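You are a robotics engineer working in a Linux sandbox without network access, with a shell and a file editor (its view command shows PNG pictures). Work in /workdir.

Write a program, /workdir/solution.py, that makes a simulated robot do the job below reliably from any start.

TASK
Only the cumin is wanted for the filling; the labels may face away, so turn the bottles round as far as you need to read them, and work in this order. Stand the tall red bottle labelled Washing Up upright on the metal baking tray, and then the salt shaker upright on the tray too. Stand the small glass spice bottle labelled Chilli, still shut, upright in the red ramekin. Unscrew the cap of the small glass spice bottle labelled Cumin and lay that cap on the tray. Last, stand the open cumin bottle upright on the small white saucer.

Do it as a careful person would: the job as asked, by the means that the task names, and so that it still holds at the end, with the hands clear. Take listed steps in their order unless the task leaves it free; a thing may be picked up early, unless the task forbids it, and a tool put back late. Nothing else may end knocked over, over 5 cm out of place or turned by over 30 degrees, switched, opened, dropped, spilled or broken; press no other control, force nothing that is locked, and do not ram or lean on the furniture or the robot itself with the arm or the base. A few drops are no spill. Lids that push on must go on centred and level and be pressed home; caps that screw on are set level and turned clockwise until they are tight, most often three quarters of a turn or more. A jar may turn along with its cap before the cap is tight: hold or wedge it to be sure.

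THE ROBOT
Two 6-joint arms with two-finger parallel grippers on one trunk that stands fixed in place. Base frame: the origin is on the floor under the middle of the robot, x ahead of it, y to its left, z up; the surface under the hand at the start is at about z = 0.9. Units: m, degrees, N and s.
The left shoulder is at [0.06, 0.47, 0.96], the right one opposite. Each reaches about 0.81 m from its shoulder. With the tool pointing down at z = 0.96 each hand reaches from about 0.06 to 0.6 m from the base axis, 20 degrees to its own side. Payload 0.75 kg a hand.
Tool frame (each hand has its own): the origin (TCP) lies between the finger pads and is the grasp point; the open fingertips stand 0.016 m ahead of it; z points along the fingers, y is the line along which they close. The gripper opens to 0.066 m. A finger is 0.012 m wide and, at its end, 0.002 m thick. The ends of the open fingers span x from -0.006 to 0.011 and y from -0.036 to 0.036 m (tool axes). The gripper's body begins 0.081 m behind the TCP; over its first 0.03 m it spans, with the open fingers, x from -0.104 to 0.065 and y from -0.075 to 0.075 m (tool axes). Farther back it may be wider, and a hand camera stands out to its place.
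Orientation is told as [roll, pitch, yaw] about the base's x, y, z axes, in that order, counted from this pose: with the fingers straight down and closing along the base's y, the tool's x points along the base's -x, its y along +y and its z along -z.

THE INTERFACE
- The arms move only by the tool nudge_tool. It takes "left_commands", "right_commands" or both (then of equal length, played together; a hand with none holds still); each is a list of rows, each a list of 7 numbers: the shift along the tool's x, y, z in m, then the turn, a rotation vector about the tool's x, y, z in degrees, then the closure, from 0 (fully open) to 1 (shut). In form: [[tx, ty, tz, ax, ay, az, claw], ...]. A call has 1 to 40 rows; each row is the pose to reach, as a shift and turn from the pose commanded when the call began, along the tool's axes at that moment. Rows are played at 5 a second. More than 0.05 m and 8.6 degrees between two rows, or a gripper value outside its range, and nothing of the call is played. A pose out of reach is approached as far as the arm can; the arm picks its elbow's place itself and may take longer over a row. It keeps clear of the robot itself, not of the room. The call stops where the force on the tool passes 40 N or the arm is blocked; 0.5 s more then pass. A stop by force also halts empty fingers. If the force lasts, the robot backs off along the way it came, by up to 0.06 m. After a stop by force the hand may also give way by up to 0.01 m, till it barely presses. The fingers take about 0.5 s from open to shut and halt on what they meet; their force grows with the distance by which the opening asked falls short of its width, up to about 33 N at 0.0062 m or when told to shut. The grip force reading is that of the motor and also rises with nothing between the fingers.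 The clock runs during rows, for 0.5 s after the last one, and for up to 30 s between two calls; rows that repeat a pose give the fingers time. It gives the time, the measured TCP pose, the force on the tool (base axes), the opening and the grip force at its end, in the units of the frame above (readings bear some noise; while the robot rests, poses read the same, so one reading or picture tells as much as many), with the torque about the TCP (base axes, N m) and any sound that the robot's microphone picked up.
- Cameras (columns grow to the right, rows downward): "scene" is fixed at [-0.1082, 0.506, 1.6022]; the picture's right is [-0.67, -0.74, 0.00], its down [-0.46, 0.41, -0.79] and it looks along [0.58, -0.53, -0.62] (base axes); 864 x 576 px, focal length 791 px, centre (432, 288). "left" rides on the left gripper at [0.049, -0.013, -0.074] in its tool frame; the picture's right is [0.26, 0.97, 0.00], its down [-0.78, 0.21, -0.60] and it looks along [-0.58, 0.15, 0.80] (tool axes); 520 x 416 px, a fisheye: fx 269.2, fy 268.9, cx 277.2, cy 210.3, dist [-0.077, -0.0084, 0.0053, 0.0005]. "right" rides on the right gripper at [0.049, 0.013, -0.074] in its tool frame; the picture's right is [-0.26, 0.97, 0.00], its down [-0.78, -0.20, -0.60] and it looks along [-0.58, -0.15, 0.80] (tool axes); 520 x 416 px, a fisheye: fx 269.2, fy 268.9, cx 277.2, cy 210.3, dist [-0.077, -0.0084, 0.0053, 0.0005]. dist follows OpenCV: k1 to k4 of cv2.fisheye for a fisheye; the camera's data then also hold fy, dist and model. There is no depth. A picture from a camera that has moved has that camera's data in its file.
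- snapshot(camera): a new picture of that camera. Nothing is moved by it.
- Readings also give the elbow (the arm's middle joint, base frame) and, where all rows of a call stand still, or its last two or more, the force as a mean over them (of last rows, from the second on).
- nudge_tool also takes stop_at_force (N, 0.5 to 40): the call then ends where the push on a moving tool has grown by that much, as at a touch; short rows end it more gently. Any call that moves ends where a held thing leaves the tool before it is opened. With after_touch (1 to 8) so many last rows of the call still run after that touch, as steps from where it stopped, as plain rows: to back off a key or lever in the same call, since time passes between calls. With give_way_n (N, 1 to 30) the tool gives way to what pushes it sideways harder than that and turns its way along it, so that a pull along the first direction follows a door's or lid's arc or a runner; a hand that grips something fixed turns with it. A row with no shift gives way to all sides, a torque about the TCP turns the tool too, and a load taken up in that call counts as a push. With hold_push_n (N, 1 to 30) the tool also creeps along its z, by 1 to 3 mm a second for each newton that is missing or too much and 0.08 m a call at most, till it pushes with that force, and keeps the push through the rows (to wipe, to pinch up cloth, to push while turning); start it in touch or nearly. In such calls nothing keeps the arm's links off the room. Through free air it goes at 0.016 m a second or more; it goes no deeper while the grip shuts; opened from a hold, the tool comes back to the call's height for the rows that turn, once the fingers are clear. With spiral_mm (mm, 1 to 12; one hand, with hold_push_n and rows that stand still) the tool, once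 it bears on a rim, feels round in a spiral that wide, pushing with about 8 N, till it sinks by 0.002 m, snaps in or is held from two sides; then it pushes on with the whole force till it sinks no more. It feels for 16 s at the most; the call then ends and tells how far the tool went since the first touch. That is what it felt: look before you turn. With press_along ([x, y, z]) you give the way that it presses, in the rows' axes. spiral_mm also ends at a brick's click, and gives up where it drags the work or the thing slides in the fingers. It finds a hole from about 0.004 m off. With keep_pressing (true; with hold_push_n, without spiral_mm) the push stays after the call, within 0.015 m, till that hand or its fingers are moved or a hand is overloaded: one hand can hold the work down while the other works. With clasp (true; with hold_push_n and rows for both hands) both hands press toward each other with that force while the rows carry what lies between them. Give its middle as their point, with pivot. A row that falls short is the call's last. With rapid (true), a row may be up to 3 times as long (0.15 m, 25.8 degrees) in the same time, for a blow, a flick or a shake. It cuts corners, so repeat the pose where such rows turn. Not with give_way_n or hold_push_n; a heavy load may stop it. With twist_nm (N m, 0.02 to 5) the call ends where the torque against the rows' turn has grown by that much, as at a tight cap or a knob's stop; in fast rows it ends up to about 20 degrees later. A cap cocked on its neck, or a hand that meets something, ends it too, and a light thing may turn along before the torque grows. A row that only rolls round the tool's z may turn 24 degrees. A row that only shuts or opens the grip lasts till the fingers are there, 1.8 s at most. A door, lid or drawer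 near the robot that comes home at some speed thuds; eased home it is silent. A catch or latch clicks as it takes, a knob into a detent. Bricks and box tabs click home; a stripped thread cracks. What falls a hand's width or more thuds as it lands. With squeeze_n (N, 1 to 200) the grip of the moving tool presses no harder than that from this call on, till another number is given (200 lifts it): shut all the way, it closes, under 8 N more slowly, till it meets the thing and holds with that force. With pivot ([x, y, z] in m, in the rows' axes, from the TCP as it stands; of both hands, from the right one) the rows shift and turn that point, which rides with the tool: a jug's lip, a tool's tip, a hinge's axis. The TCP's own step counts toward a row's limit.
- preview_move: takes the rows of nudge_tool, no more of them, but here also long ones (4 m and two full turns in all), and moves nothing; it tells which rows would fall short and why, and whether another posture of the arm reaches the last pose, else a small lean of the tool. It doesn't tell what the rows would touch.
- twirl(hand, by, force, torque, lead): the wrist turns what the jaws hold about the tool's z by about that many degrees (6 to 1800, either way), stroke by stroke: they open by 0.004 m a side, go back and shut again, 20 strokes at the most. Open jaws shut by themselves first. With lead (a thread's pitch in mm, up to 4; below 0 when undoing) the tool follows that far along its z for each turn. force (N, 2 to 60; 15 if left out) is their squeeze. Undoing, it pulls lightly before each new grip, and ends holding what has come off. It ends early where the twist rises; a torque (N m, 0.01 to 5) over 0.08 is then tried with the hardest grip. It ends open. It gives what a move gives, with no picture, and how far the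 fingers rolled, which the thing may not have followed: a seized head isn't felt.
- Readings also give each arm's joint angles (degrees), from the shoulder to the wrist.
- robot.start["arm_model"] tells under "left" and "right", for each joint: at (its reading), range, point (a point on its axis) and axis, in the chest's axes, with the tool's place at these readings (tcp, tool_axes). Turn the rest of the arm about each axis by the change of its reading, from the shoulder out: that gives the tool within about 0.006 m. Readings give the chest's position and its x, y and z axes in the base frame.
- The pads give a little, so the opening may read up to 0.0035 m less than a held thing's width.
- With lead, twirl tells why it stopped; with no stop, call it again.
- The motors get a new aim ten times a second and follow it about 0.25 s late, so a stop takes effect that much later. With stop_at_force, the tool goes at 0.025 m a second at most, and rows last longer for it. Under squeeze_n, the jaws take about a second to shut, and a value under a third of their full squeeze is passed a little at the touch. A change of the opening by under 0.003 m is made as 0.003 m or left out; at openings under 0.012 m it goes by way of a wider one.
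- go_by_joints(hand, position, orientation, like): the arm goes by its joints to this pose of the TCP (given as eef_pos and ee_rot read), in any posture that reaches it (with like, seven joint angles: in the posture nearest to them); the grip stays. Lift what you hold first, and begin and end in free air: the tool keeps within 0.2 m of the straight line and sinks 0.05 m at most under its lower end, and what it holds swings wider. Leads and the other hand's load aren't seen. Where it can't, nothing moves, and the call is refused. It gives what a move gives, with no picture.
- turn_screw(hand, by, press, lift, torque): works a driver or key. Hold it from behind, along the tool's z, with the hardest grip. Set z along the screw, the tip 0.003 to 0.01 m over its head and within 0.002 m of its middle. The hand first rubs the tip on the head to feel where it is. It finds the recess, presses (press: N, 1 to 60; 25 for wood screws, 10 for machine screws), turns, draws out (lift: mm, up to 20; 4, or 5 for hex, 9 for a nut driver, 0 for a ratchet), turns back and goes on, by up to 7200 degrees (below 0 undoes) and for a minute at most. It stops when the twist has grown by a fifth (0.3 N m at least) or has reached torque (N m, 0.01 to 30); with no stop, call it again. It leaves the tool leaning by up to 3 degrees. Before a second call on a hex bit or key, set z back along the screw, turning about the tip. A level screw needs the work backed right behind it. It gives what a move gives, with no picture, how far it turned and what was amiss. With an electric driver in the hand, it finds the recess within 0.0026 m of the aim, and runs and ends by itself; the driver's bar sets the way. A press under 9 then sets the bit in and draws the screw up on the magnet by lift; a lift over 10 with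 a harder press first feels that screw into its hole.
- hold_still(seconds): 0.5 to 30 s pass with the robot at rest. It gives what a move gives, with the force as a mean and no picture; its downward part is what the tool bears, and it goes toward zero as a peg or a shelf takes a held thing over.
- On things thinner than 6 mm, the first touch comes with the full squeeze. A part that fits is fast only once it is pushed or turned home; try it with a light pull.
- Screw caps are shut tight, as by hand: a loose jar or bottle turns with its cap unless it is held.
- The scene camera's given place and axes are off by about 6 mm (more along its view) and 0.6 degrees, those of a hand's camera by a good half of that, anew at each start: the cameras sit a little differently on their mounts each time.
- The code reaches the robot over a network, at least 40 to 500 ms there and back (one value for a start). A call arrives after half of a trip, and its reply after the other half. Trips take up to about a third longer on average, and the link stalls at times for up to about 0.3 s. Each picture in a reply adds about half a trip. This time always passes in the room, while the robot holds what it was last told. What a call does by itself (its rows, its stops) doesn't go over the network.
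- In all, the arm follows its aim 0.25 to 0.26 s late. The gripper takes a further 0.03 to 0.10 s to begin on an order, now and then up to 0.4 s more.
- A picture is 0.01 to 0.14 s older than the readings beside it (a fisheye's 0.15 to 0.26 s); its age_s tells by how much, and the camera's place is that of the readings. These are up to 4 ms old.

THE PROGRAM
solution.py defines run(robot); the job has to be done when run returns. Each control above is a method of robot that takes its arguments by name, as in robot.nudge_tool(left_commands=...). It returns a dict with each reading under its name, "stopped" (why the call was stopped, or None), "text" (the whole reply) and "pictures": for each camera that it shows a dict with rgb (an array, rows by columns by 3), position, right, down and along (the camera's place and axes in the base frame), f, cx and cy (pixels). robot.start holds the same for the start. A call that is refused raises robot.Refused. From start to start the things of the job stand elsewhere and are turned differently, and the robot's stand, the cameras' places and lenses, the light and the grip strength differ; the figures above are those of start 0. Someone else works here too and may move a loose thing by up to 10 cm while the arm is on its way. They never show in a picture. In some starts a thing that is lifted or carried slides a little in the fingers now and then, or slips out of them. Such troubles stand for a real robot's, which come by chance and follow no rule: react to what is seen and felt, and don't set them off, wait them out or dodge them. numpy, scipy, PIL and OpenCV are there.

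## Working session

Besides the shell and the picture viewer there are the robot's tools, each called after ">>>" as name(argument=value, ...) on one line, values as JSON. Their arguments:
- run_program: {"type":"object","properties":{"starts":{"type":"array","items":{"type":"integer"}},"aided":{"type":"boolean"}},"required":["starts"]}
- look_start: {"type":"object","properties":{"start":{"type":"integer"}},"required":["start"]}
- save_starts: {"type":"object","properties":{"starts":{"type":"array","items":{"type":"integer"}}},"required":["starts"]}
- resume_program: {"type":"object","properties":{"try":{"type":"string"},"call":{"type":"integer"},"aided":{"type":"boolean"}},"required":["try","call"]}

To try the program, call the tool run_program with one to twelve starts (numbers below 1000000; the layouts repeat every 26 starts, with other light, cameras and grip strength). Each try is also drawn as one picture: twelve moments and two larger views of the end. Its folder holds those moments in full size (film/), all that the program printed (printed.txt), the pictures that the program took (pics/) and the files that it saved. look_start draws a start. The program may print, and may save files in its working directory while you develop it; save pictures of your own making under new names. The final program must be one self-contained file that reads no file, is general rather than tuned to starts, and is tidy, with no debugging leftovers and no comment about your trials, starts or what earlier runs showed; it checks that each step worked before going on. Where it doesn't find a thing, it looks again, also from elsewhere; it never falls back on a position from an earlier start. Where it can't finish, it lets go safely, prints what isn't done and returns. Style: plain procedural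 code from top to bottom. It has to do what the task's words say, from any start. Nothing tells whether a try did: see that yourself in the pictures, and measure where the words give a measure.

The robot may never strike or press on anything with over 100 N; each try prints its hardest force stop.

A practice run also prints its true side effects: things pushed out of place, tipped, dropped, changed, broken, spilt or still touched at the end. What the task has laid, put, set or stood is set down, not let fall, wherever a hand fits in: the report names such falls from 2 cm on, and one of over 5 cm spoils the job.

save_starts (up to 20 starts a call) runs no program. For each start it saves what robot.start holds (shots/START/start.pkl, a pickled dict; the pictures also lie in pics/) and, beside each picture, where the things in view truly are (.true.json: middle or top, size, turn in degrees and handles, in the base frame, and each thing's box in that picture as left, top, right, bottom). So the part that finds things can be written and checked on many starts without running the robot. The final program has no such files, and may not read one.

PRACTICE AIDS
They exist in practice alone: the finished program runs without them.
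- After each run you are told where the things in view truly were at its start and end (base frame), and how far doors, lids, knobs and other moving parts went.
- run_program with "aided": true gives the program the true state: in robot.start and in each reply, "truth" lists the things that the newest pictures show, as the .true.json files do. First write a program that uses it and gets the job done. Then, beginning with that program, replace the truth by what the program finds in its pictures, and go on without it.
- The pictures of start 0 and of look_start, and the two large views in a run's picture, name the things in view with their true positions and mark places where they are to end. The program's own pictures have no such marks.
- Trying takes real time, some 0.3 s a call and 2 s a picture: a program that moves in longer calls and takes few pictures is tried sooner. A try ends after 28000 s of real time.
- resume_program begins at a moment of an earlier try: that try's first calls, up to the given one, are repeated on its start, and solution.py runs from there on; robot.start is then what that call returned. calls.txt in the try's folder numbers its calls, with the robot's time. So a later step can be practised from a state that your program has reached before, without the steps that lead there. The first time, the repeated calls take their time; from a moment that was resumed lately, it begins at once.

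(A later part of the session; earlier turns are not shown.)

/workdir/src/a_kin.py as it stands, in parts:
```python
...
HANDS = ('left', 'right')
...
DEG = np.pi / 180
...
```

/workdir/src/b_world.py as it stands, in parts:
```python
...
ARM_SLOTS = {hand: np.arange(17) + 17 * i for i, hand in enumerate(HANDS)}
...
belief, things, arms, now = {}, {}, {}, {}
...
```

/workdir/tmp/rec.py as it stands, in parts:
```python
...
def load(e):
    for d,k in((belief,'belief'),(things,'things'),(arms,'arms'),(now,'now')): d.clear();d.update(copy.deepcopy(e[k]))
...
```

>>> run_program(starts=[437848,613509,905751,52019,796011,426969,90950,269858,195501,636099,801857,422759])

```text
start 437848: the program ran to its end; ended at 701 s after 285 calls; force stops 0; side effects: none; picture: runs/014_start437848/film.png
truly, at the start (base frame, m): washing-up liquid middle [0.375, 0.302, 1.012], turned 96.0 degrees; baking tray middle [0.66, 0.23, 0.909], turned -90.0 degrees; salt shaker middle [0.38, 0.21, 0.944], turned 90.0 degrees; spice jar middle [0.364, 0.134, 0.95], turned -101.0 degrees; ramekin middle [0.58, -0.05, 0.923], turned -90.0 degrees; spice jar middle [0.416, 0.029, 0.95], turned -114.0 degrees; saucer middle [0.43, -0.11, 0.91], turned -90.0 degrees; lid middle [0.364, 0.134, 0.994], turned -101.0 degrees; lid middle [0.416, 0.029, 0.994], turned -114.0 degrees; top left chest drawer middle [0.498, 0.175, 0.78], slid to 0.0 (shut 0.0, open 0.475)
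truly, at the end (base frame, m): washing-up liquid middle [0.689, 0.249, 1.016], turned 105.0 degrees; baking tray middle [0.66, 0.23, 0.909], turned -90.0 degrees; salt shaker middle [0.589, 0.15, 0.948], turned 117.0 degrees; spice jar middle [0.581, -0.047, 0.958], turned -105.0 degrees; ramekin middle [0.58, -0.05, 0.923], turned -90.0 degrees; spice jar middle [0.432, -0.108, 0.956], turned -117.0 degrees; saucer middle [0.43, -0.11, 0.91], turned -90.0 degrees; lid middle [0.581, -0.047, 1.002], turned -105.0 degrees
truly, parts that move: top left chest drawer slides from 0 (shut) to 475 (open) mm: 0 at the start, 0 to 0 on the way, 0 at the end; cooker oven dial turns from 0 (shut) to 260 (open) degrees: 0 at the start, 0 to 0 on the way, 0 at the end; second left chest drawer slides from 0 (shut) to 475 (open) mm: 0 at the start, 0 to 0 on the way, 0 at the end; cooker front right knob turns from 180 (shut) to 0 (open) degrees: 180 at the start, 180 to 180 on the way, 180 at the end

start 613509: the program ran to its end; ended at 693 s after 297 calls; force stops 0; side effects: none; picture: runs/014_start613509/film.png
truly, at the start (base frame, m): washing-up liquid middle [0.346, 0.429, 1.012], turned -134.0 degrees; baking tray middle [0.66, 0.28, 0.909], turned -90.0 degrees; salt shaker middle [0.38, 0.26, 0.944], turned 90.0 degrees; spice jar middle [0.362, 0.14, 0.95], turned -172.0 degrees; ramekin middle [0.58, 0.0, 0.923], turned -90.0 degrees; spice jar middle [0.448, 0.24, 0.95], turned -5.0 degrees; saucer middle [0.43, -0.06, 0.91], turned -90.0 degrees; lid middle [0.448, 0.24, 0.994], turned -5.0 degrees; lid middle [0.362, 0.14, 0.994], turned -172.0 degrees; dough scrap middle [0.602, -0.545, 0.904]; dough round middle [0.624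, -0.504, 0.906]; round dough cutter middle [0.652, -0.432, 0.925], turned -83.0 degrees; dough round middle [0.634, -0.564, 0.905]
truly, at the end (base frame, m): washing-up liquid middle [0.669, 0.298, 1.016], turned -141.0 degrees; baking tray middle [0.66, 0.28, 0.909], turned -90.0 degrees; salt shaker middle [0.59, 0.179, 0.948], turned 94.0 degrees; spice jar middle [0.581, 0.0, 0.958], turned -167.0 degrees; ramekin middle [0.58, 0.0, 0.923], turned -90.0 degrees; spice jar middle [0.427, -0.058, 0.956], turned -32.0 degrees; saucer middle [0.43, -0.06, 0.91], turned -90.0 degrees; lid middle [0.581, 0.0, 1.002], turned -167.0 degrees
truly, parts that move: cooker oven dial turns from 0 (shut) to 260 (open) degrees: 0 at the start, 0 to 0 on the way, 0 at the end; top left chest drawer slides from 0 (shut) to 475 (open) mm: 0 at the start, 0 to 0 on the way, 0 at the end; second left chest drawer slides from 0 (shut) to 475 (open) mm: 0 at the start, 0 to 0 on the way, 0 at the end; cooker front right knob turns from 180 (shut) to 0 (open) degrees: 180 at the start, 180 to 180 on the way, 180 at the end; cooker back right knob turns from 180 (shut) to 0 (open) degrees: 180 at the start, 180 to 180 on the way, 180 at the end

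start 905751: the program ran to its end; ended at 806 s after 354 calls; force stops 5, the hardest at 40 N; side effects: none; picture: runs/014_start905751/film.png
truly, at the start (base frame, m): washing-up liquid middle [0.373, 0.327, 1.012], turned -57.0 degrees; baking tray middle [0.71, 0.23, 0.909], turned -90.0 degrees; salt shaker middle [0.43, 0.21, 0.944], turned 90.0 degrees; spice jar middle [0.521, 0.055, 0.95], turned 121.0 degrees; ramekin middle [0.63, -0.05, 0.923], turned -90.0 degrees; spice jar middle [0.395, 0.116, 0.95], turned -178.0 degrees; saucer middle [0.48, -0.11, 0.91], turned -90.0 degrees; lid middle [0.395, 0.116, 0.994], turned -178.0 degrees; lid middle [0.521, 0.055, 0.994], turned 121.0 degrees
truly, at the end (base frame, m): washing-up liquid middle [0.696, 0.269, 1.016], turned -52.0 degrees; baking tray middle [0.71, 0.23, 0.909], turned -90.0 degrees; salt shaker middle [0.615, 0.147, 0.948], turned 94.0 degrees; spice jar middle [0.632, -0.047, 0.958], turned 109.0 degrees; ramekin middle [0.63, -0.05, 0.923], turned -90.0 degrees; spice jar middle [0.482, -0.11, 0.956], turned -176.0 degrees; saucer middle [0.48, -0.11, 0.91], turned -90.0 degrees; lid middle [0.632, -0.047, 1.002], turned 109.0 degrees
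truly, parts that move: top left chest drawer slides from 0 (shut) to 475 (open) mm: 0 at the start, 0 to 0 on the way, 0 at the end; cooker oven dial turns from 0 (shut) to 260 (open) degrees: 0 at the start, 0 to 0 on the way, 0 at the end; second left chest drawer slides from 0 (shut) to 475 (open) mm: 0 at the start, 0 to 0 on the way, 0 at the end; cooker front right knob turns from 180 (shut) to 0 (open) degrees: 180 at the start, 180 to 180 on the way, 180 at the end; cooker back right knob turns from 180 (shut) to 0 (open) degrees: 180 at the start, 180 to 180 on the way, 180 at the end

start 52019: the program ran to its end; ended at 618 s after 282 calls; force stops 0; side effects: none; picture: runs/014_start52019/film.png
truly, at the start (base frame, m): washing-up liquid middle [0.49, 0.301, 1.012], turned 69.0 degrees; baking tray middle [0.71, 0.18, 0.909], turned -90.0 degrees; salt shaker middle [0.43, 0.16, 0.944], turned 90.0 degrees; spice jar middle [0.499, 0.026, 0.95], turned 43.0 degrees; ramekin middle [0.63, -0.1, 0.923], turned -90.0 degrees; spice jar middle [0.515, 0.112, 0.95], turned 74.0 degrees; saucer middle [0.48, -0.16, 0.91], turned -90.0 degrees; lid middle [0.499, 0.026, 0.994], turned 43.0 degrees; lid middle [0.515, 0.112, 0.994], turned 74.0 degrees
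truly, at the end (base frame, m): washing-up liquid middle [0.722, 0.22, 1.016], turned 69.0 degrees; baking tray middle [0.71, 0.18, 0.909], turned -90.0 degrees; salt shaker middle [0.679, 0.101, 0.948], turned 100.0 degrees; spice jar middle [0.632, -0.099, 0.958], turned 27.0 degrees; ramekin middle [0.63, -0.1, 0.923], turned -90.0 degrees; spice jar middle [0.479, -0.159, 0.956], turned 42.0 degrees; saucer middle [0.48, -0.16, 0.91], turned -90.0 degrees; lid middle [0.632, -0.099, 1.002], turned 27.0 degrees
truly, parts that move: cooker oven dial turns from 0 (shut) to 260 (open) degrees: 0 at the start, 0 to 0 on the way, 0 at the end; top left chest drawer slides from 0 (shut) to 475 (open) mm: 0 at the start, 0 to 0 on the way, 0 at the end; cooker front right knob turns from 180 (shut) to 0 (open) degrees: 180 at the start, 180 to 180 on the way, 180 at the end; second left chest drawer slides from 0 (shut) to 475 (open) mm: 0 at the start, 0 to 0 on the way, 0 at the end; cooker back right knob turns from 180 (shut) to 0 (open) degrees: 180 at the start, 180 to 180 on the way, 180 at the end

start 796011: the program ran to its end; ended at 588 s after 248 calls; force stops 0; side effects: none; picture: runs/014_start796011/film.png
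truly, at the start (base frame, m): washing-up liquid middle [0.433, 0.365, 1.012], turned 131.0 degrees; baking tray middle [0.71, 0.28, 0.909], turned -90.0 degrees; salt shaker middle [0.43, 0.26, 0.944], turned 90.0 degrees; spice jar middle [0.404, 0.098, 0.95], turned 46.0 degrees; ramekin middle [0.63, 0.0, 0.923], turned -90.0 degrees; spice jar middle [0.411, 0.194, 0.95], turned 167.0 degrees; saucer middle [0.48, -0.06, 0.91], turned -90.0 degrees; lid middle [0.411, 0.194, 0.994], turned 167.0 degrees; lid middle [0.404, 0.098, 0.994], turned 46.0 degrees; dough scrap middle [0.652, -0.545, 0.904]
truly, at the end (base frame, m): washing-up liquid middle [0.723, 0.305, 1.016], turned 129.0 degrees; baking tray middle [0.71, 0.28, 0.909], turned -90.0 degrees; salt shaker middle [0.638, 0.203, 0.948], turned 138.0 degrees; spice jar middle [0.635, 0.005, 0.958], turned 29.0 degrees; ramekin middle [0.63, 0.0, 0.923], turned -90.0 degrees; spice jar middle [0.48, -0.059, 0.956], turned 154.0 degrees; saucer middle [0.48, -0.06, 0.91], turned -90.0 degrees
truly, parts that move: top left chest drawer slides from 0 (shut) to 475 (open) mm: 0 at the start, 0 to 0 on the way, 0 at the end; cooker oven dial turns from 0 (shut) to 260 (open) degrees: 0 at the start, 0 to 0 on the way, 0 at the end; second left chest drawer slides from 0 (shut) to 475 (open) mm: 0 at the start, 0 to 0 on the way, 0 at the end; cooker front right knob turns from 180 (shut) to 0 (open) degrees: 180 at the start, 180 to 180 on the way, 180 at the end; cooker back right knob turns from 180 (shut) to 0 (open) degrees: 180 at the start, 180 to 180 on the way, 180 at the end

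start 426969: the program ran to its end; ended at 562 s after 270 calls; force stops 0; side effects: none; picture: runs/014_start426969/film.png
truly, at the start (base frame, m): washing-up liquid middle [0.335, 0.288, 1.012], turned -137.0 degrees; baking tray middle [0.66, 0.23, 0.909], turned -90.0 degrees; salt shaker middle [0.38, 0.21, 0.944], turned 90.0 degrees; spice jar middle [0.341, 0.016, 0.95], turned 72.0 degrees; ramekin middle [0.58, -0.05, 0.923], turned -90.0 degrees; spice jar middle [0.322, 0.125, 0.95], turned 41.0 degrees; saucer middle [0.43, -0.11, 0.91], turned -90.0 degrees; lid middle [0.322, 0.125, 0.994], turned 41.0 degrees; lid middle [0.341, 0.016, 0.994], turned 72.0 degrees; top left chest drawer middle [0.498, 0.175, 0.78], slid to 0.0 (shut 0.0, open 0.475)
truly, at the end (base frame, m): washing-up liquid middle [0.689, 0.253, 1.016], turned -120.0 degrees; baking tray middle [0.66, 0.23, 0.909], turned -90.0 degrees; salt shaker middle [0.589, 0.151, 0.948], turned 94.0 degrees; spice jar middle [0.58, -0.048, 0.958], turned 50.0 degrees; ramekin middle [0.58, -0.05, 0.923], turned -90.0 degrees; spice jar middle [0.434, -0.111, 0.956], turned 49.0 degrees; saucer middle [0.43, -0.11, 0.91], turned -90.0 degrees; lid middle [0.58, -0.048, 1.002], turned 50.0 degrees; lid middle [0.592, 0.333, 0.913], turned 86.0 degrees
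truly, parts that move: top left chest drawer slides from 0 (shut) to 475 (open) mm: 0 at the start, 0 to 0 on the way, 0 at the end; cooker oven dial turns from 0 (shut) to 260 (open) degrees: 0 at the start, 0 to 0 on the way, 0 at the end; second left chest drawer slides from 0 (shut) to 475 (open) mm: 0 at the start, 0 to 0 on the way, 0 at the end; cooker front right knob turns from 180 (shut) to 0 (open) degrees: 180 at the start, 180 to 180 on the way, 180 at the end; cooker back right knob turns from 180 (shut) to 0 (open) degrees: 180 at the start, 180 to 180 on the way, 180 at the end

start 90950: the program ran to its end; ended at 565 s after 250 calls; force stops 0; side effects: none; picture: runs/014_start90950/film.png
truly, at the start (base frame, m): washing-up liquid middle [0.371, 0.367, 1.012], turned 177.0 degrees; baking tray middle [0.66, 0.23, 0.909], turned -90.0 degrees; salt shaker middle [0.38, 0.21, 0.944], turned 90.0 degrees; spice jar middle [0.319, 0.042, 0.95], turned 153.0 degrees; ramekin middle [0.58, -0.05, 0.923], turned -90.0 degrees; spice jar middle [0.448, 0.154, 0.95], turned -72.0 degrees; saucer middle [0.43, -0.11, 0.91], turned -90.0 degrees; lid middle [0.319, 0.042, 0.994], turned 153.0 degrees; lid middle [0.448, 0.154, 0.994], turned -72.0 degrees; top left chest drawer middle [0.498, 0.175, 0.78], slid to 0.0 (shut 0.0, open 0.475)
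truly, at the end (base frame, m): washing-up liquid middle [0.691, 0.251, 1.016], turned 175.0 degrees; baking tray middle [0.66, 0.23, 0.909], turned -90.0 degrees; salt shaker middle [0.61, 0.151, 0.948], turned 98.0 degrees; spice jar middle [0.582, -0.049, 0.958], turned 129.0 degrees; ramekin middle [0.58, -0.05, 0.923], turned -90.0 degrees; spice jar middle [0.429, -0.108, 0.956], turned -87.0 degrees; saucer middle [0.43, -0.11, 0.91], turned -90.0 degrees; lid middle [0.582, -0.049, 1.002], turned 129.0 degrees; lid middle [0.594, 0.333, 0.913], turned -19.0 degrees
truly, parts that move: top left chest drawer slides from 0 (shut) to 475 (open) mm: 0 at the start, 0 to 0 on the way, 0 at the end; cooker oven dial turns from 0 (shut) to 260 (open) degrees: 0 at the start, 0 to 0 on the way, 0 at the end; second left chest drawer slides from 0 (shut) to 475 (open) mm: 0 at the start, 0 to 0 on the way, 0 at the end; cooker front right knob turns from 180 (shut) to 0 (open) degrees: 180 at the start, 180 to 180 on the way, 180 at the end

start 269858: the program ran to its end; ended at 551 s after 248 calls; force stops 0; side effects: none; picture: runs/014_start269858/film.png
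truly, at the start (base frame, m): washing-up liquid middle [0.31, 0.379, 1.012], turned -48.0 degrees; baking tray middle [0.66, 0.23, 0.909], turned -90.0 degrees; salt shaker middle [0.38, 0.21, 0.944], turned 90.0 degrees; spice jar middle [0.428, 0.059, 0.95], turned -9.0 degrees; ramekin middle [0.58, -0.05, 0.923], turned -90.0 degrees; spice jar middle [0.362, 0.144, 0.95], turned 127.0 degrees; saucer middle [0.43, -0.11, 0.91], turned -90.0 degrees; lid middle [0.362, 0.144, 0.994], turned 127.0 degrees; lid middle [0.428, 0.059, 0.994], turned -9.0 degrees; dough scrap middle [0.602, -0.595, 0.904]; dough round middle [0.624, -0.554, 0.906]; top left chest drawer middle [0.498, 0.175, 0.78], slid to 0.0 (shut 0.0, open 0.475); round dough cutter middle [0.652, -0.482, 0.925], turned -83.0 degrees; dough round middle [0.634, -0.614, 0.905]
truly, at the end (base frame, m): washing-up liquid middle [0.693, 0.251, 1.016], turned -47.0 degrees; baking tray middle [0.66, 0.23, 0.909], turned -90.0 degrees; salt shaker middle [0.591, 0.151, 0.948], turned 118.0 degrees; spice jar middle [0.582, -0.047, 0.958], turned -25.0 degrees; ramekin middle [0.58, -0.05, 0.923], turned -90.0 degrees; spice jar middle [0.43, -0.109, 0.956], turned 121.0 degrees; saucer middle [0.43, -0.11, 0.91], turned -90.0 degrees; lid middle [0.582, -0.047, 1.002], turned -25.0 degrees; lid middle [0.594, 0.33, 0.913], turned 165.0 degrees
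truly, parts that move: top left chest drawer slides from 0 (shut) to 475 (open) mm: 0 at the start, 0 to 0 on the way, 0 at the end; cooker oven dial turns from 0 (shut) to 260 (open) degrees: 0 at the start, 0 to 0 on the way, 0 at the end; second left chest drawer slides from 0 (shut) to 475 (open) mm: 0 at the start, 0 to 0 on the way, 0 at the end; cooker front right knob turns from 180 (shut) to 0 (open) degrees: 180 at the start, 180 to 180 on the way, 180 at the end; cooker back right knob turns from 180 (shut) to 0 (open) degrees: 180 at the start, 180 to 180 on the way, 180 at the end

start 195501: the program ran to its end; ended at 610 s after 280 calls; force stops 0; side effects: none; picture: runs/014_start195501/film.png
truly, at the start (base frame, m): washing-up liquid middle [0.439, 0.343, 1.012], turned 119.0 degrees; baking tray middle [0.66, 0.23, 0.909], turned -90.0 degrees; salt shaker middle [0.38, 0.21, 0.944], turned 90.0 degrees; spice jar middle [0.415, 0.047, 0.95], turned -50.0 degrees; ramekin middle [0.58, -0.05, 0.923], turned -90.0 degrees; spice jar middle [0.483, 0.228, 0.95], turned 119.0 degrees; saucer middle [0.43, -0.11, 0.91], turned -90.0 degrees; lid middle [0.483, 0.228, 0.994], turned 119.0 degrees; lid middle [0.415, 0.047, 0.994], turned -50.0 degrees; dough scrap middle [0.602, -0.595, 0.904]; dough round middle [0.624, -0.554, 0.906]; round dough cutter middle [0.652, -0.482, 0.925], turned -83.0 degrees; top left chest drawer middle [0.498, 0.175, 0.78], slid to 0.0 (shut 0.0, open 0.475); dough round middle [0.634, -0.614, 0.905]
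truly, at the end (base frame, m): washing-up liquid middle [0.691, 0.25, 1.016], turned 118.0 degrees; baking tray middle [0.66, 0.23, 0.909], turned -90.0 degrees; salt shaker middle [0.61, 0.131, 0.948], turned 97.0 degrees; spice jar middle [0.581, -0.048, 0.958], turned -64.0 degrees; ramekin middle [0.58, -0.05, 0.923], turned -90.0 degrees; spice jar middle [0.43, -0.11, 0.956], turned 92.0 degrees; saucer middle [0.43, -0.11, 0.91], turned -90.0 degrees; lid middle [0.581, -0.048, 1.002], turned -64.0 degrees
truly, parts that move: top left chest drawer slides from 0 (shut) to 475 (open) mm: 0 at the start, 0 to 0 on the way, 0 at the end; cooker oven dial turns from 0 (shut) to 260 (open) degrees: 0 at the start, 0 to 0 on the way, 0 at the end; cooker front right knob turns from 180 (shut) to 0 (open) degrees: 180 at the start, 180 to 180 on the way, 180 at the end; second left chest drawer slides from 0 (shut) to 475 (open) mm: 0 at the start, 0 to 0 on the way, 0 at the end

start 636099: the program ran to its end; ended at 618 s after 286 calls; force stops 0; side effects: none; picture: runs/014_start636099/film.png
truly, at the start (base frame, m): washing-up liquid middle [0.353, 0.325, 1.012], turned 82.0 degrees; baking tray middle [0.66, 0.23, 0.909], turned -90.0 degrees; salt shaker middle [0.38, 0.21, 0.944], turned 90.0 degrees; spice jar middle [0.404, 0.067, 0.95], turned 23.0 degrees; ramekin middle [0.58, -0.05, 0.923], turned -90.0 degrees; spice jar middle [0.467, 0.182, 0.95], turned -27.0 degrees; saucer middle [0.43, -0.11, 0.91], turned -90.0 degrees; lid middle [0.404, 0.067, 0.994], turned 23.0 degrees; lid middle [0.467, 0.182, 0.994], turned -27.0 degrees; top left chest drawer middle [0.498, 0.175, 0.78], slid to 0.0 (shut 0.0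, open 0.475)
truly, at the end (base frame, m): washing-up liquid middle [0.691, 0.251, 1.016], turned 89.0 degrees; baking tray middle [0.66, 0.23, 0.909], turned -90.0 degrees; salt shaker middle [0.61, 0.108, 0.948], turned 92.0 degrees; spice jar middle [0.581, -0.051, 0.958], turned 4.0 degrees; ramekin middle [0.58, -0.05, 0.923], turned -90.0 degrees; spice jar middle [0.43, -0.109, 0.956], turned -45.0 degrees; saucer middle [0.43, -0.11, 0.91], turned -90.0 degrees; lid middle [0.581, -0.051, 1.002], turned 4.0 degrees
truly, parts that move: top left chest drawer slides from 0 (shut) to 475 (open) mm: 0 at the start, 0 to 0 on the way, 0 at the end; cooker oven dial turns from 0 (shut) to 260 (open) degrees: 0 at the start, 0 to 0 on the way, 0 at the end; second left chest drawer slides from 0 (shut) to 475 (open) mm: 0 at the start, 0 to 0 on the way, 0 at the end; cooker front right knob turns from 180 (shut) to 0 (open) degrees: 180 at the start, 180 to 180 on the way, 180 at the end; cooker back right knob turns from 180 (shut) to 0 (open) degrees: 180 at the start, 180 to 180 on the way, 180 at the end

start 801857: the program ran to its end; ended at 553 s after 256 calls; force stops 0; side effects: none; picture: runs/014_start801857/film.png
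truly, at the start (base frame, m): washing-up liquid middle [0.338, 0.43, 1.012], turned -82.0 degrees; baking tray middle [0.66, 0.28, 0.909], turned -90.0 degrees; salt shaker middle [0.38, 0.26, 0.944], turned 90.0 degrees; spice jar middle [0.407, 0.084, 0.95], turned 56.0 degrees; ramekin middle [0.58, 0.0, 0.923], turned -90.0 degrees; spice jar middle [0.345, 0.196, 0.95], turned -41.0 degrees; saucer middle [0.43, -0.06, 0.91], turned -90.0 degrees; lid middle [0.345, 0.196, 0.994], turned -41.0 degrees; lid middle [0.407, 0.084, 0.994], turned 56.0 degrees; dough scrap middle [0.602, -0.545, 0.904]; top left chest drawer middle [0.498, 0.225, 0.78], slid to 0.0 (shut 0.0, open 0.475); dough round middle [0.624, -0.504, 0.906]; round dough cutter middle [0.652, -0.432, 0.925], turned -83.0 degrees; dough round middle [0.634, -0.564, 0.905]
truly, at the end (base frame, m): washing-up liquid middle [0.669, 0.299, 1.016], turned -90.0 degrees; baking tray middle [0.66, 0.28, 0.909], turned -90.0 degrees; salt shaker middle [0.591, 0.2, 0.948], turned 137.0 degrees; spice jar middle [0.579, 0.001, 0.958], turned 41.0 degrees; ramekin middle [0.58, 0.0, 0.923], turned -90.0 degrees; spice jar middle [0.432, -0.062, 0.956], turned -56.0 degrees; saucer middle [0.43, -0.06, 0.91], turned -90.0 degrees; lid middle [0.579, 0.001, 1.002], turned 41.0 degrees
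truly, parts that move: top left chest drawer slides from 0 (shut) to 475 (open) mm: 0 at the start, 0 to 0 on the way, 0 at the end; cooker oven dial turns from 0 (shut) to 260 (open) degrees: 0 at the start, 0 to 0 on the way, 0 at the end; second left chest drawer slides from 0 (shut) to 475 (open) mm: 0 at the start, 0 to 0 on the way, 0 at the end; cooker front right knob turns from 180 (shut) to 0 (open) degrees: 180 at the start, 180 to 180 on the way, 180 at the end; cooker back right knob turns from 180 (shut) to 0 (open) degrees: 180 at the start, 180 to 180 on the way, 180 at the end

start 422759: the program ran to its end; ended at 671 s after 303 calls; force stops 0; side effects: none; picture: runs/014_start422759/film.png
truly, at the start (base frame, m): washing-up liquid middle [0.434, 0.28, 1.012], turned -5.0 degrees; baking tray middle [0.71, 0.18, 0.909], turned -90.0 degrees; salt shaker middle [0.43, 0.16, 0.944], turned 90.0 degrees; spice jar middle [0.517, -0.044, 0.95], turned -154.0 degrees; ramekin middle [0.63, -0.1, 0.923], turned -90.0 degrees; spice jar middle [0.494, 0.097, 0.95], turned -59.0 degrees; saucer middle [0.48, -0.16, 0.91], turned -90.0 degrees
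truly, at the end (base frame, m): washing-up liquid middle [0.721, 0.225, 1.016], turned 0.0 degrees; baking tray middle [0.71, 0.18, 0.909], turned -90.0 degrees; salt shaker middle [0.66, 0.123, 0.948], turned 99.0 degrees; spice jar middle [0.633, -0.096, 0.958], turned -163.0 degrees; ramekin middle [0.63, -0.1, 0.923], turned -90.0 degrees; spice jar middle [0.483, -0.159, 0.956], turned -91.0 degrees; saucer middle [0.48, -0.16, 0.91], turned -90.0 degrees; lid middle [0.633, -0.096, 1.002], turned -163.0 degrees
truly, parts that move: top left chest drawer slides from 0 (shut) to 475 (open) mm: 0 at the start, 0 to 0 on the way, 0 at the end; cooker oven dial turns from 0 (shut) to 260 (open) degrees: 0 at the start, 0 to 0 on the way, 0 at the end; second left chest drawer slides from 0 (shut) to 475 (open) mm: 0 at the start, 0 to 0 on the way, 0 at the end; cooker front right knob turns from 180 (shut) to 0 (open) degrees: 180 at the start, 180 to 180 on the way, 180 at the end; cooker back right knob turns from 180 (shut) to 0 (open) degrees: 180 at the start, 180 to 180 on the way, 180 at the end
```

```bash
cd /workdir; python tmp/sm.py 014 | sed -E 's/ s0\([0-9.]*\)//g; s/ S[345]//g; s/ w[0-9.]* \| / | /g'; grep -H . runs/014*/printed.txt | head
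```

```text
start195501 | 58 bottle>tra l w28.3 v0.8 | 120 salt>tra l w36.7 v-4.3 | 199 chilli>ram r w41.2 v-0.7 | 285 cumin>cou l w42.3 v-0.2 | 368 HOLD40.9 p0.8 p8.8 c38.1 v-4.3 | 519 jar>sau l w41.4 v-1.
start269858 S6 | 67 bottle>tra l w28.1 v2.7 | 128 salt>tra l w36.2 v-2.3 | 203 chilli>ram r w42.0 v-1.7 | 309 HOLD40.1 p0.8 p10.7 c37.7 v-1.7 | 456 jar>sau l w41.0 v-1.
start422759 | 61 bottle>tra l w28.3 v1.8 | 125 salt>tra l w36.0 v-1.9 | 200 chilli>ram r w41.3 v-0.4 | 285 cumin>cou l w41.0 l36.7 SLID@306 s24(0.67) v27.3 | 328 cumin>cou l w41.0 v-0.2 | 412 HOLD40.3 p-1.1 p14.3 c37.2 v3.6 | 570 jar>sau r w41.8 c41.3 v-0.
start426969 | 59 bottle>tra l w28.6 c26.7 v5.7 | 126 salt>tra l w36.5 c35.8 s4(0.73) v2.1 | 194 chilli>ram r w41.2 v-0.7 | 292 HOLD39.5 p0.6 p12.0 c37.2 v-1.9 | 437 jar>sau l w41.2 l32.1 SLID@465 s19(0.76) v34. | 485 jar>sau l w41.0 v1.5
start437848 | 69 bottle>tra l w29.4 v1.6 | 150 salt>tra l w36.9 v-1.8 | 234 chilli>ram r w41.7 v-0.2 | 339 cumin>cou l w42.3 v0.3 | 436 HOLD41.1 p-0.8 p9.3 c37.8 v-0.5 | 604 jar>sau l w41.4 v-0.8
start52019 | 61 bottle>tra l w27.5 v1.7 | 124 salt>tra l w35.1 v-2.1 | 206 chilli>ram r w41.6 v0.1 | 291 cumin>cou l w41.4 v-1.2 | 377 HOLD39.8 p-1.0 p9.0 c37.4 v-1.3 | 531 jar>sau r w41.0 v-1.3
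start613509 S8 | 86 bottle>tra l w28.7 v-0.1 | 164 salt>tra l w36.5 v-2.1 | 245 chilli>ram l w41.9 v-1.1 | 337 cumin>cou l w41.9 v-0.6 | 425 HOLD39.8 p0.6 p9.4 c37.9 v-0.5 | 590 jar>sau l w40.2 v-2.3
start636099 | 60 bottle>tra l w29.2 v0.7 | 130 salt>tra l w36.9 c36.5 s1(0.72) v-0.3 | 208 chilli>ram r w41.2 v-3.6 | 297 cumin>cou l w41.4 v-0.8 | 382 HOLD39.4 p0.4 p8.3 c37.3 v-2.9 | 528 jar>sau l w40.9 v-0.1
start796011 | 63 bottle>tra l w29.3 c27.4 v3.5 | 138 salt>tra l w36.9 c36.1 s1(0.5) v-1.4 | 216 chilli>ram r w41.0 s3(0.82) v6.5 | 325 HOLD41.0 p-1.1 p7.6 c37.2 v2.4 | 489 jar>sau l w41.4 v-1.8
start801857 S8 | 80 bottle>tra l w27.7 v0.8 | 148 salt>tra l w36.7 v-1.3 | 216 chilli>ram r w41.4 v-1.7 | 319 HOLD39.8 p1.3 p9.4 c38.1 v-0.9 | 465 jar>sau l w42.3 v-0.5
start90950 | 64 bottle>tra l w28.8 l28.7 v2.1 | 134 salt>tra l w36.7 v-1.9 | 213 chilli>ram r w42.0 v-0.7 | 319 HOLD41.0 p0.3 p10.5 c37.2 v-0.9 | 471 jar>sau l w40.6 v-2.1
```

```bash
cd /workdir; grep -v "down \[" runs/014_start905751/log.txt | awk '$1<80 || ($1>325 && $1<660)' | cut -c1-230 | grep -v "travel.* 0\.[0-9]*$"
```

```text
34 look#0 l cum G0.98/1.0(0.39,0.11) | sau G0.99/0.6(0.45,-0.13) | bot G0.77/0.9(0.38,0.31) | ram G0.85/1.0(0.59,-0.09) | chi G0.89/0.6(0.49,0.04) X | tra G0.97/0.9(0.70,0.19) | sal G0.83/1.0(0.43,0.19)
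38 look#1 r sau 0.16/1.0 G0.98/1.0(0.49,-0.11) | ram 0.19/1.0 G0.99/1.0(0.62,-0.04) | chi G0.95/0.9(0.51,0.06) | tra 0.29/0.7 G0.78/0.8(0.69,0.24) X
44 look#2 l cum 1.00/1.0 s6 | sau 0.92/1.0 s1 | bot 0.83/1.0 s3 | ram 0.18/0.1 X | chi 0.64/0.5 s4 | tra 1.00/0.7 s1 | sal 0.94/1.0 s0
50 look#3 l cum 1.00/1.0 s4 | sau 1.00/1.0 s1 | bot 0.48/0.4 s3 | ram 0.76/0.8 s1 | chi 0.92/0.6 s1 | tra 0.99/0.8 s2 | sal 0.95/1.0 s0
58 look#4 r cum 1.00/1.0 s0 | sau 1.00/1.0 s0 | bot 0.80/0.6 s0 | ram 1.00/1.0 s0 | chi 0.96/0.8 s0 | tra 0.77/0.8 s4 | sal 1.00/0.7 s1
62 SURVEY 5 missing []
62 PLAN bottle tray 1.09 left [0.378, 0.324, 1.1, 20.0, 0.0, 0.0]
67 look#5 l cum 0.99/1.0 s8 | sau 0.97/0.9 s0 | bot 0.84/1.0 s5 | ram 0.64/0.4 s0 | chi 0.18/0.2 X | tra 0.95/0.8 s1 | sal 0.96/1.0 s1
71 settled left 0 [1. 1. 0.]
76 settled left 1 [-0.1 -1.1 -0. ]
334 settled left 1 [1.  1.5 0.9]
354 settled left 1 [-0.6 -1.3  1.8]
385 settled left 7 [-1.5 -0.9  2. ]
392 CUT left stopped in row 15 (left hand): the held thing left the tool; the commanded pose is now the measured one []
420 look#37 l cum 0.98/1.0 s43 s5 | sau 0.93/0.6 s2 | bot 0.00/0.2 X | ram 0.88/0.6 s0 | chi 0.27/0.8 G0.33/0.9(0.77,-0.27) X | tra 0.99/0.8 s0 | sal 0.98/0.9 s1
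422 look#38 r sau 1.00/1.0 s0 | bot 0.97/1.0 s1 | ram 0.90/0.6 s0 | chi 1.00/0.7 s0 | tra 0.81/0.6 s0 | sal 0.29/0.6 G0.50/0.5(0.49,-0.06) X
427 look#39 l cum 1.00/1.0 s0 | sau 1.00/0.9 s0 | bot 0.90/1.0 s1 | tra 0.99/0.6 s1 | sal 0.21/0.3 X
430 SURVEY 3 missing []
436 look#40 r cum 1.00/1.0 s1 | bot 0.94/0.6 s2 | ram 0.47/0.3 s2 | chi 0.80/0.6 s2 | tra 0.83/0.8 s2 | sal 0.36/0.7 X
442 settled right 1 [ 0.2 -0.2  2. ]
448 settled right 1 [ 0.9 -0.5 -0.2]
452 closed right cumin 0.0392 32.3
452 holding 0.0392
462 look#41 l cum 0.51/0.4 s1 | sau 0.02/0.1 X | ram 0.84/0.6 s2 | chi 0.04/0.4 X | tra 0.36/0.2 s2 | sal 0.26/0.2 X
467 settled left 1 [ 0.6  0.5 -0.1]
487 settled left 7 [0.1 0.7 2.4]
492 CUT left stopped in row 7 (left hand): the held thing left the tool; the commanded pose is now the measured one []
513 CUT left stopped in row 12 (left hand): the arm was blocked (hand on the other arm); the commanded pose is now the measured one []
515 CUT left stopped in row 5 (left hand): the force on the tool passed its limit at 40 N (the readings are from after the stop) (hand on the other arm); the commanded pose is now the measured one []
521 CUT right stopped in row 6 (right hand): the force on the tool passed its limit at 40 N (the readings are from after the stop) (hand on the other arm); the commanded pose is now the measured one []
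524 CUT right None ['right hand out of reach, approached as far as the arm can: row 13 (row 13: the arm would meet the other arm; short by 0.003 m and 0.0 degrees)']
525 CUT right None ['right hand out of reach, approached as far as the arm can: row 1 (row 1: the arm would meet the other arm; short by 0.021 m and 2.0 degrees)']
525 travel right [0.3, -0.22, 1.24, 70.0, 0.0, 0.0] -0.032
526 CUT right None ['right hand out of reach, approached as far as the arm can: row 1 (row 1: the arm would meet the other arm; short by 0.024 m and 0.0 degrees)']
528 CUT left stopped in row 6 (left hand): the arm was blocked (hand on the other arm); the commanded pose is now the measured one []
530 look#42 l cum 0.83/0.7 s130 G0.76/0.6(0.38,0.10) | sau 0.40/0.2 s0 | ram 0.84/0.6 s0 | chi 0.06/0.1 X | tra 0.31/0.2 X | sal 0.00/0.1 X
532 CUT left stopped in row 6 (left hand): the force on the tool passed its limit at 40 N (the readings are from after the stop) (hand on the other arm); the commanded pose is now the measured one []
532 travel right [0.3, -0.22, 1.24, 70.0, 0.0, 0.0] -0.016
534 look#43 r cum 0.56/0.5 s10 | bot 0.88/1.0 s5 | tra 0.17/0.3 X | sal 0.10/0.6 G0.42/0.7(0.67,0.33) X
534 travel right [0.3, -0.22, 1.24, 70.0, 0.0, 0.0] -0.017
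537 CUT left stopped in row 5 (left hand): the force on the tool passed its limit at 40 N (the readings are from after the stop) (hand on the other arm); the commanded pose is now the measured one []
538 look#44 l cum 0.59/0.4 s0 | sau 0.53/0.3 s1 | ram 0.77/0.6 s1 | chi 0.02/0.1 X | tra 0.30/0.2 X
538 travel right [0.3, -0.22, 1.24, 70.0, 0.0, 0.0] -0.017
540 CUT right stopped in row 5 (right hand): the force on the tool passed its limit at 40 N (the readings are from after the stop) (hand on the other arm); the commanded pose is now the measured one []
547 look#45 l cum 0.58/0.4 s8 | bot 0.93/1.0 s2 | ram 0.42/0.4 s1 | chi 0.21/0.7 X | tra 0.98/0.6 s1 | sal 0.97/0.9 s1
557 look#46 r cum 1.00/1.0 s0 | sau 1.00/1.0 s5 | bot 0.91/1.0 s1 | ram 0.91/0.6 s0 | chi 1.00/0.7 s0 | tra 0.84/0.6 s1 | sal 0.19/0.5 G0.51/0.5(0.75,-0.04) X
561 SURVEY 5 missing []
567 look#47 r cum 1.00/1.0 s0 | sau 0.20/0.1 X | bot 0.94/0.7 s1 | ram 0.51/0.4 s2 | chi 0.78/0.8 s1 | tra 0.81/0.7 s3 | sal 0.43/0.6 X
573 settled right 1 [-1.3  0.5  2.6]
579 settled right 1 [-0.3 -0.5 -1.8]
582 closed right cumin 0.0396 32.3
582 holding 0.0396
592 look#48 l cum 0.61/0.5 s0 | sau 0.27/0.2 X | ram 0.84/0.6 s4 | chi 0.03/0.1 X | tra 0.31/0.2 X | sal 0.11/0.1 X
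597 settled left 1 [-0.9 -1.2  0.6]
604 settled left 0 [ 0.1  0.7 -0.3]
624 settled left 1 [-0.3 -0.2  2. ]
647 settled left 3 [-0.4 -0.   0.6]
658 pull 2 8.3 0.0363 0.0381
```

```bash
cd /workdir; grep -n "look#3[456]\|holding" runs/014_start905751/log.txt | head -5 | cut -c1-220; python tmp/rec.py 014_start905751 36 41 48 42 014_start90950 $(grep -A4 holding runs/014_start90950/log.txt | grep -o "look#[0-9]*" | cut -d# -f2) 014_start905751 $(grep -A2 "closed left salt" runs/014_start905751/log.txt | grep -o "face#[0-9]*" | cut -d# -f2|head -1); cat > tmp/err.py <<'E'
import sys; sys.path.insert(0,'/workdir/tmp')
from rec import *
for d in sorted(sum([glob.glob('/workdir/runs/%s*'%a) for a in sys.argv[1:]],[])):
    D=pickle.load(open(d+'/rec.pkl','rb'));load(D[-1]);x=belief['x']
    print(d[-6:],*[np.round(np.r_[x[ARM_SLOTS[h]][:6]/DEG,x[ARM_SLOTS[h]][6:9]*1e3,x[ARM_SLOTS[h]][11:14]*1e3],1) for h in HANDS])
E
python tmp/err.py 014
```

```text
111:289 look#34 r cum 1.00/1.0 s1 | sau 1.00/1.0 s0 | bot 0.90/1.0 s0 | ram 0.90/0.6 s0 | chi 1.00/0.7 s1 | tra 0.84/0.7 s1 | sal 0.17/0.6 G0.52/0.6(0.75,-0.04) X
115:299 look#35 r cum 1.00/1.0 s0 | bot 0.98/0.7 s1 | ram 0.43/0.4 s1 | chi 0.80/0.6 s1 | tra 0.83/0.7 s1 | sal 0.43/0.6 X
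120:310 holding 0.0396
122:320 look#36 l cum 0.61/0.4 s3 | ram 0.80/0.6 s7 | chi 0.18/0.5 X | tra 0.41/0.2 s3 | sal 0.37/0.3 s0
142:452 holding 0.0392
195501 [-0.4 -0.2  0.3  1.4 -0.  -0.6  2.7 -1.5 -2.   2.3 -0.6 -1.2] [ 0.4 -0.2  0.5 -1.3 -1.4 -0.2 -0.5  0.8 -3.3 -1.2  0.8  0.6]
269858 [ 0.4  0.   0.1 -1.7 -0.7  2.3 -0.9 -1.7 -0.3 -2.1 -0.9  5.6] [ 0.2 -0.   0.2 -1.7  0.7  2.9  2.   1.4 -3.1 -2.6  0.4  0.5]
422759 [ 0.7 -0.5  1.  -0.1 -1.7  1.7 -6.5 -0.5 -1.5 -2.2  0.3 -5.6] [-1.4 -0.3  0.6  6.2 -0.1  2.5  7.5 -2.1 -1.2 -5.1 -3.4  6.2]
426969 [-1.  -0.4  0.5  2.6  0.1 -0.5  2.4 -0.6 -3.7  1.9  0.1 -1.8] [-0.5  0.   0.1  1.5 -0.5  0.1 -1.4  1.2 -4.  -4.5 -0.3  4.6]
437848 [ 1.6 -0.2 -0.3 -3.7 -1.5 -3.5  0.7 -0.6 -2.1  0.8 -0.1 -4.1] [-0.1 -0.4  0.3  1.1 -3.9  0.8 -0.1 -0.7 -2.5 -5.9  2.1 -3.5]
t52019 [-0.1 -0.7  0.8  4.1  0.2 -0.5 -1.9 -3.3 -2.  -0.9  2.4 -1.8] [-0.2 -0.6 -0.5  3.  -0.9  1.5  4.6 -0.7 -3.9 -5.9  1.8  4.3]
613509 [ 0.8 -0.1  0.3 -0.7  1.5  1.3  0.3 -1.5 -2.9 -0.6 -0.1  0.1] [ 0.6  0.   0.6 -1.1 -0.4 -0.6  1.4  0.6 -1.7  0.3  2.4 -3.4]
636099 [-1.2 -0.4  0.6  3.3 -1.5 -2.  -3.1 -0.6 -2.1 -1.5  3.3 -0.2] [ 0.3  0.1  0.9 -1.5  1.4 -0.2  5.1  2.  -3.3  2.7  0.9  0.2]
796011 [ 0.5 -0.5  0.4 -1.1  1.   1.2  0.7 -2.3 -4.3 -3.8 -0.9  8.9] [ 0.5 -0.1  0.5 -1.1 -0.4  0.7 -0.5 -0.2  1.  -3.1 -3.3  1. ]
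801857 [-1.6 -0.4 -0.2  3.6  0.8 -1.6  4.2 -2.7 -4.4 -1.2 -0.4 -3. ] [ 1.5  0.   0.3 -5.5  0.1 -3.4 -1.   4.9 -2.5 -1.7 -0.2  3.9]
905751 [ 0.3 -1.6  0.9  1.5 -0.6 -0.3  2.1 -4.8  1.1 -0.5 -0.2  2.5] [ 0.2 -0.4  0.8  0.8 -0.2  1.3 10.9 -2.5 -0.4  1.5  1.9 -4. ]
t90950 [-0.4 -0.1  0.3  3.1  0.4  0.4 -3.2 -2.5 -0.9 -5.4  3.7  4. ] [ 0.7 -0.3  0.  -0.9  0.4  2.4  3.7  3.7 -4.  -1.5 -1.4  6.2]
```

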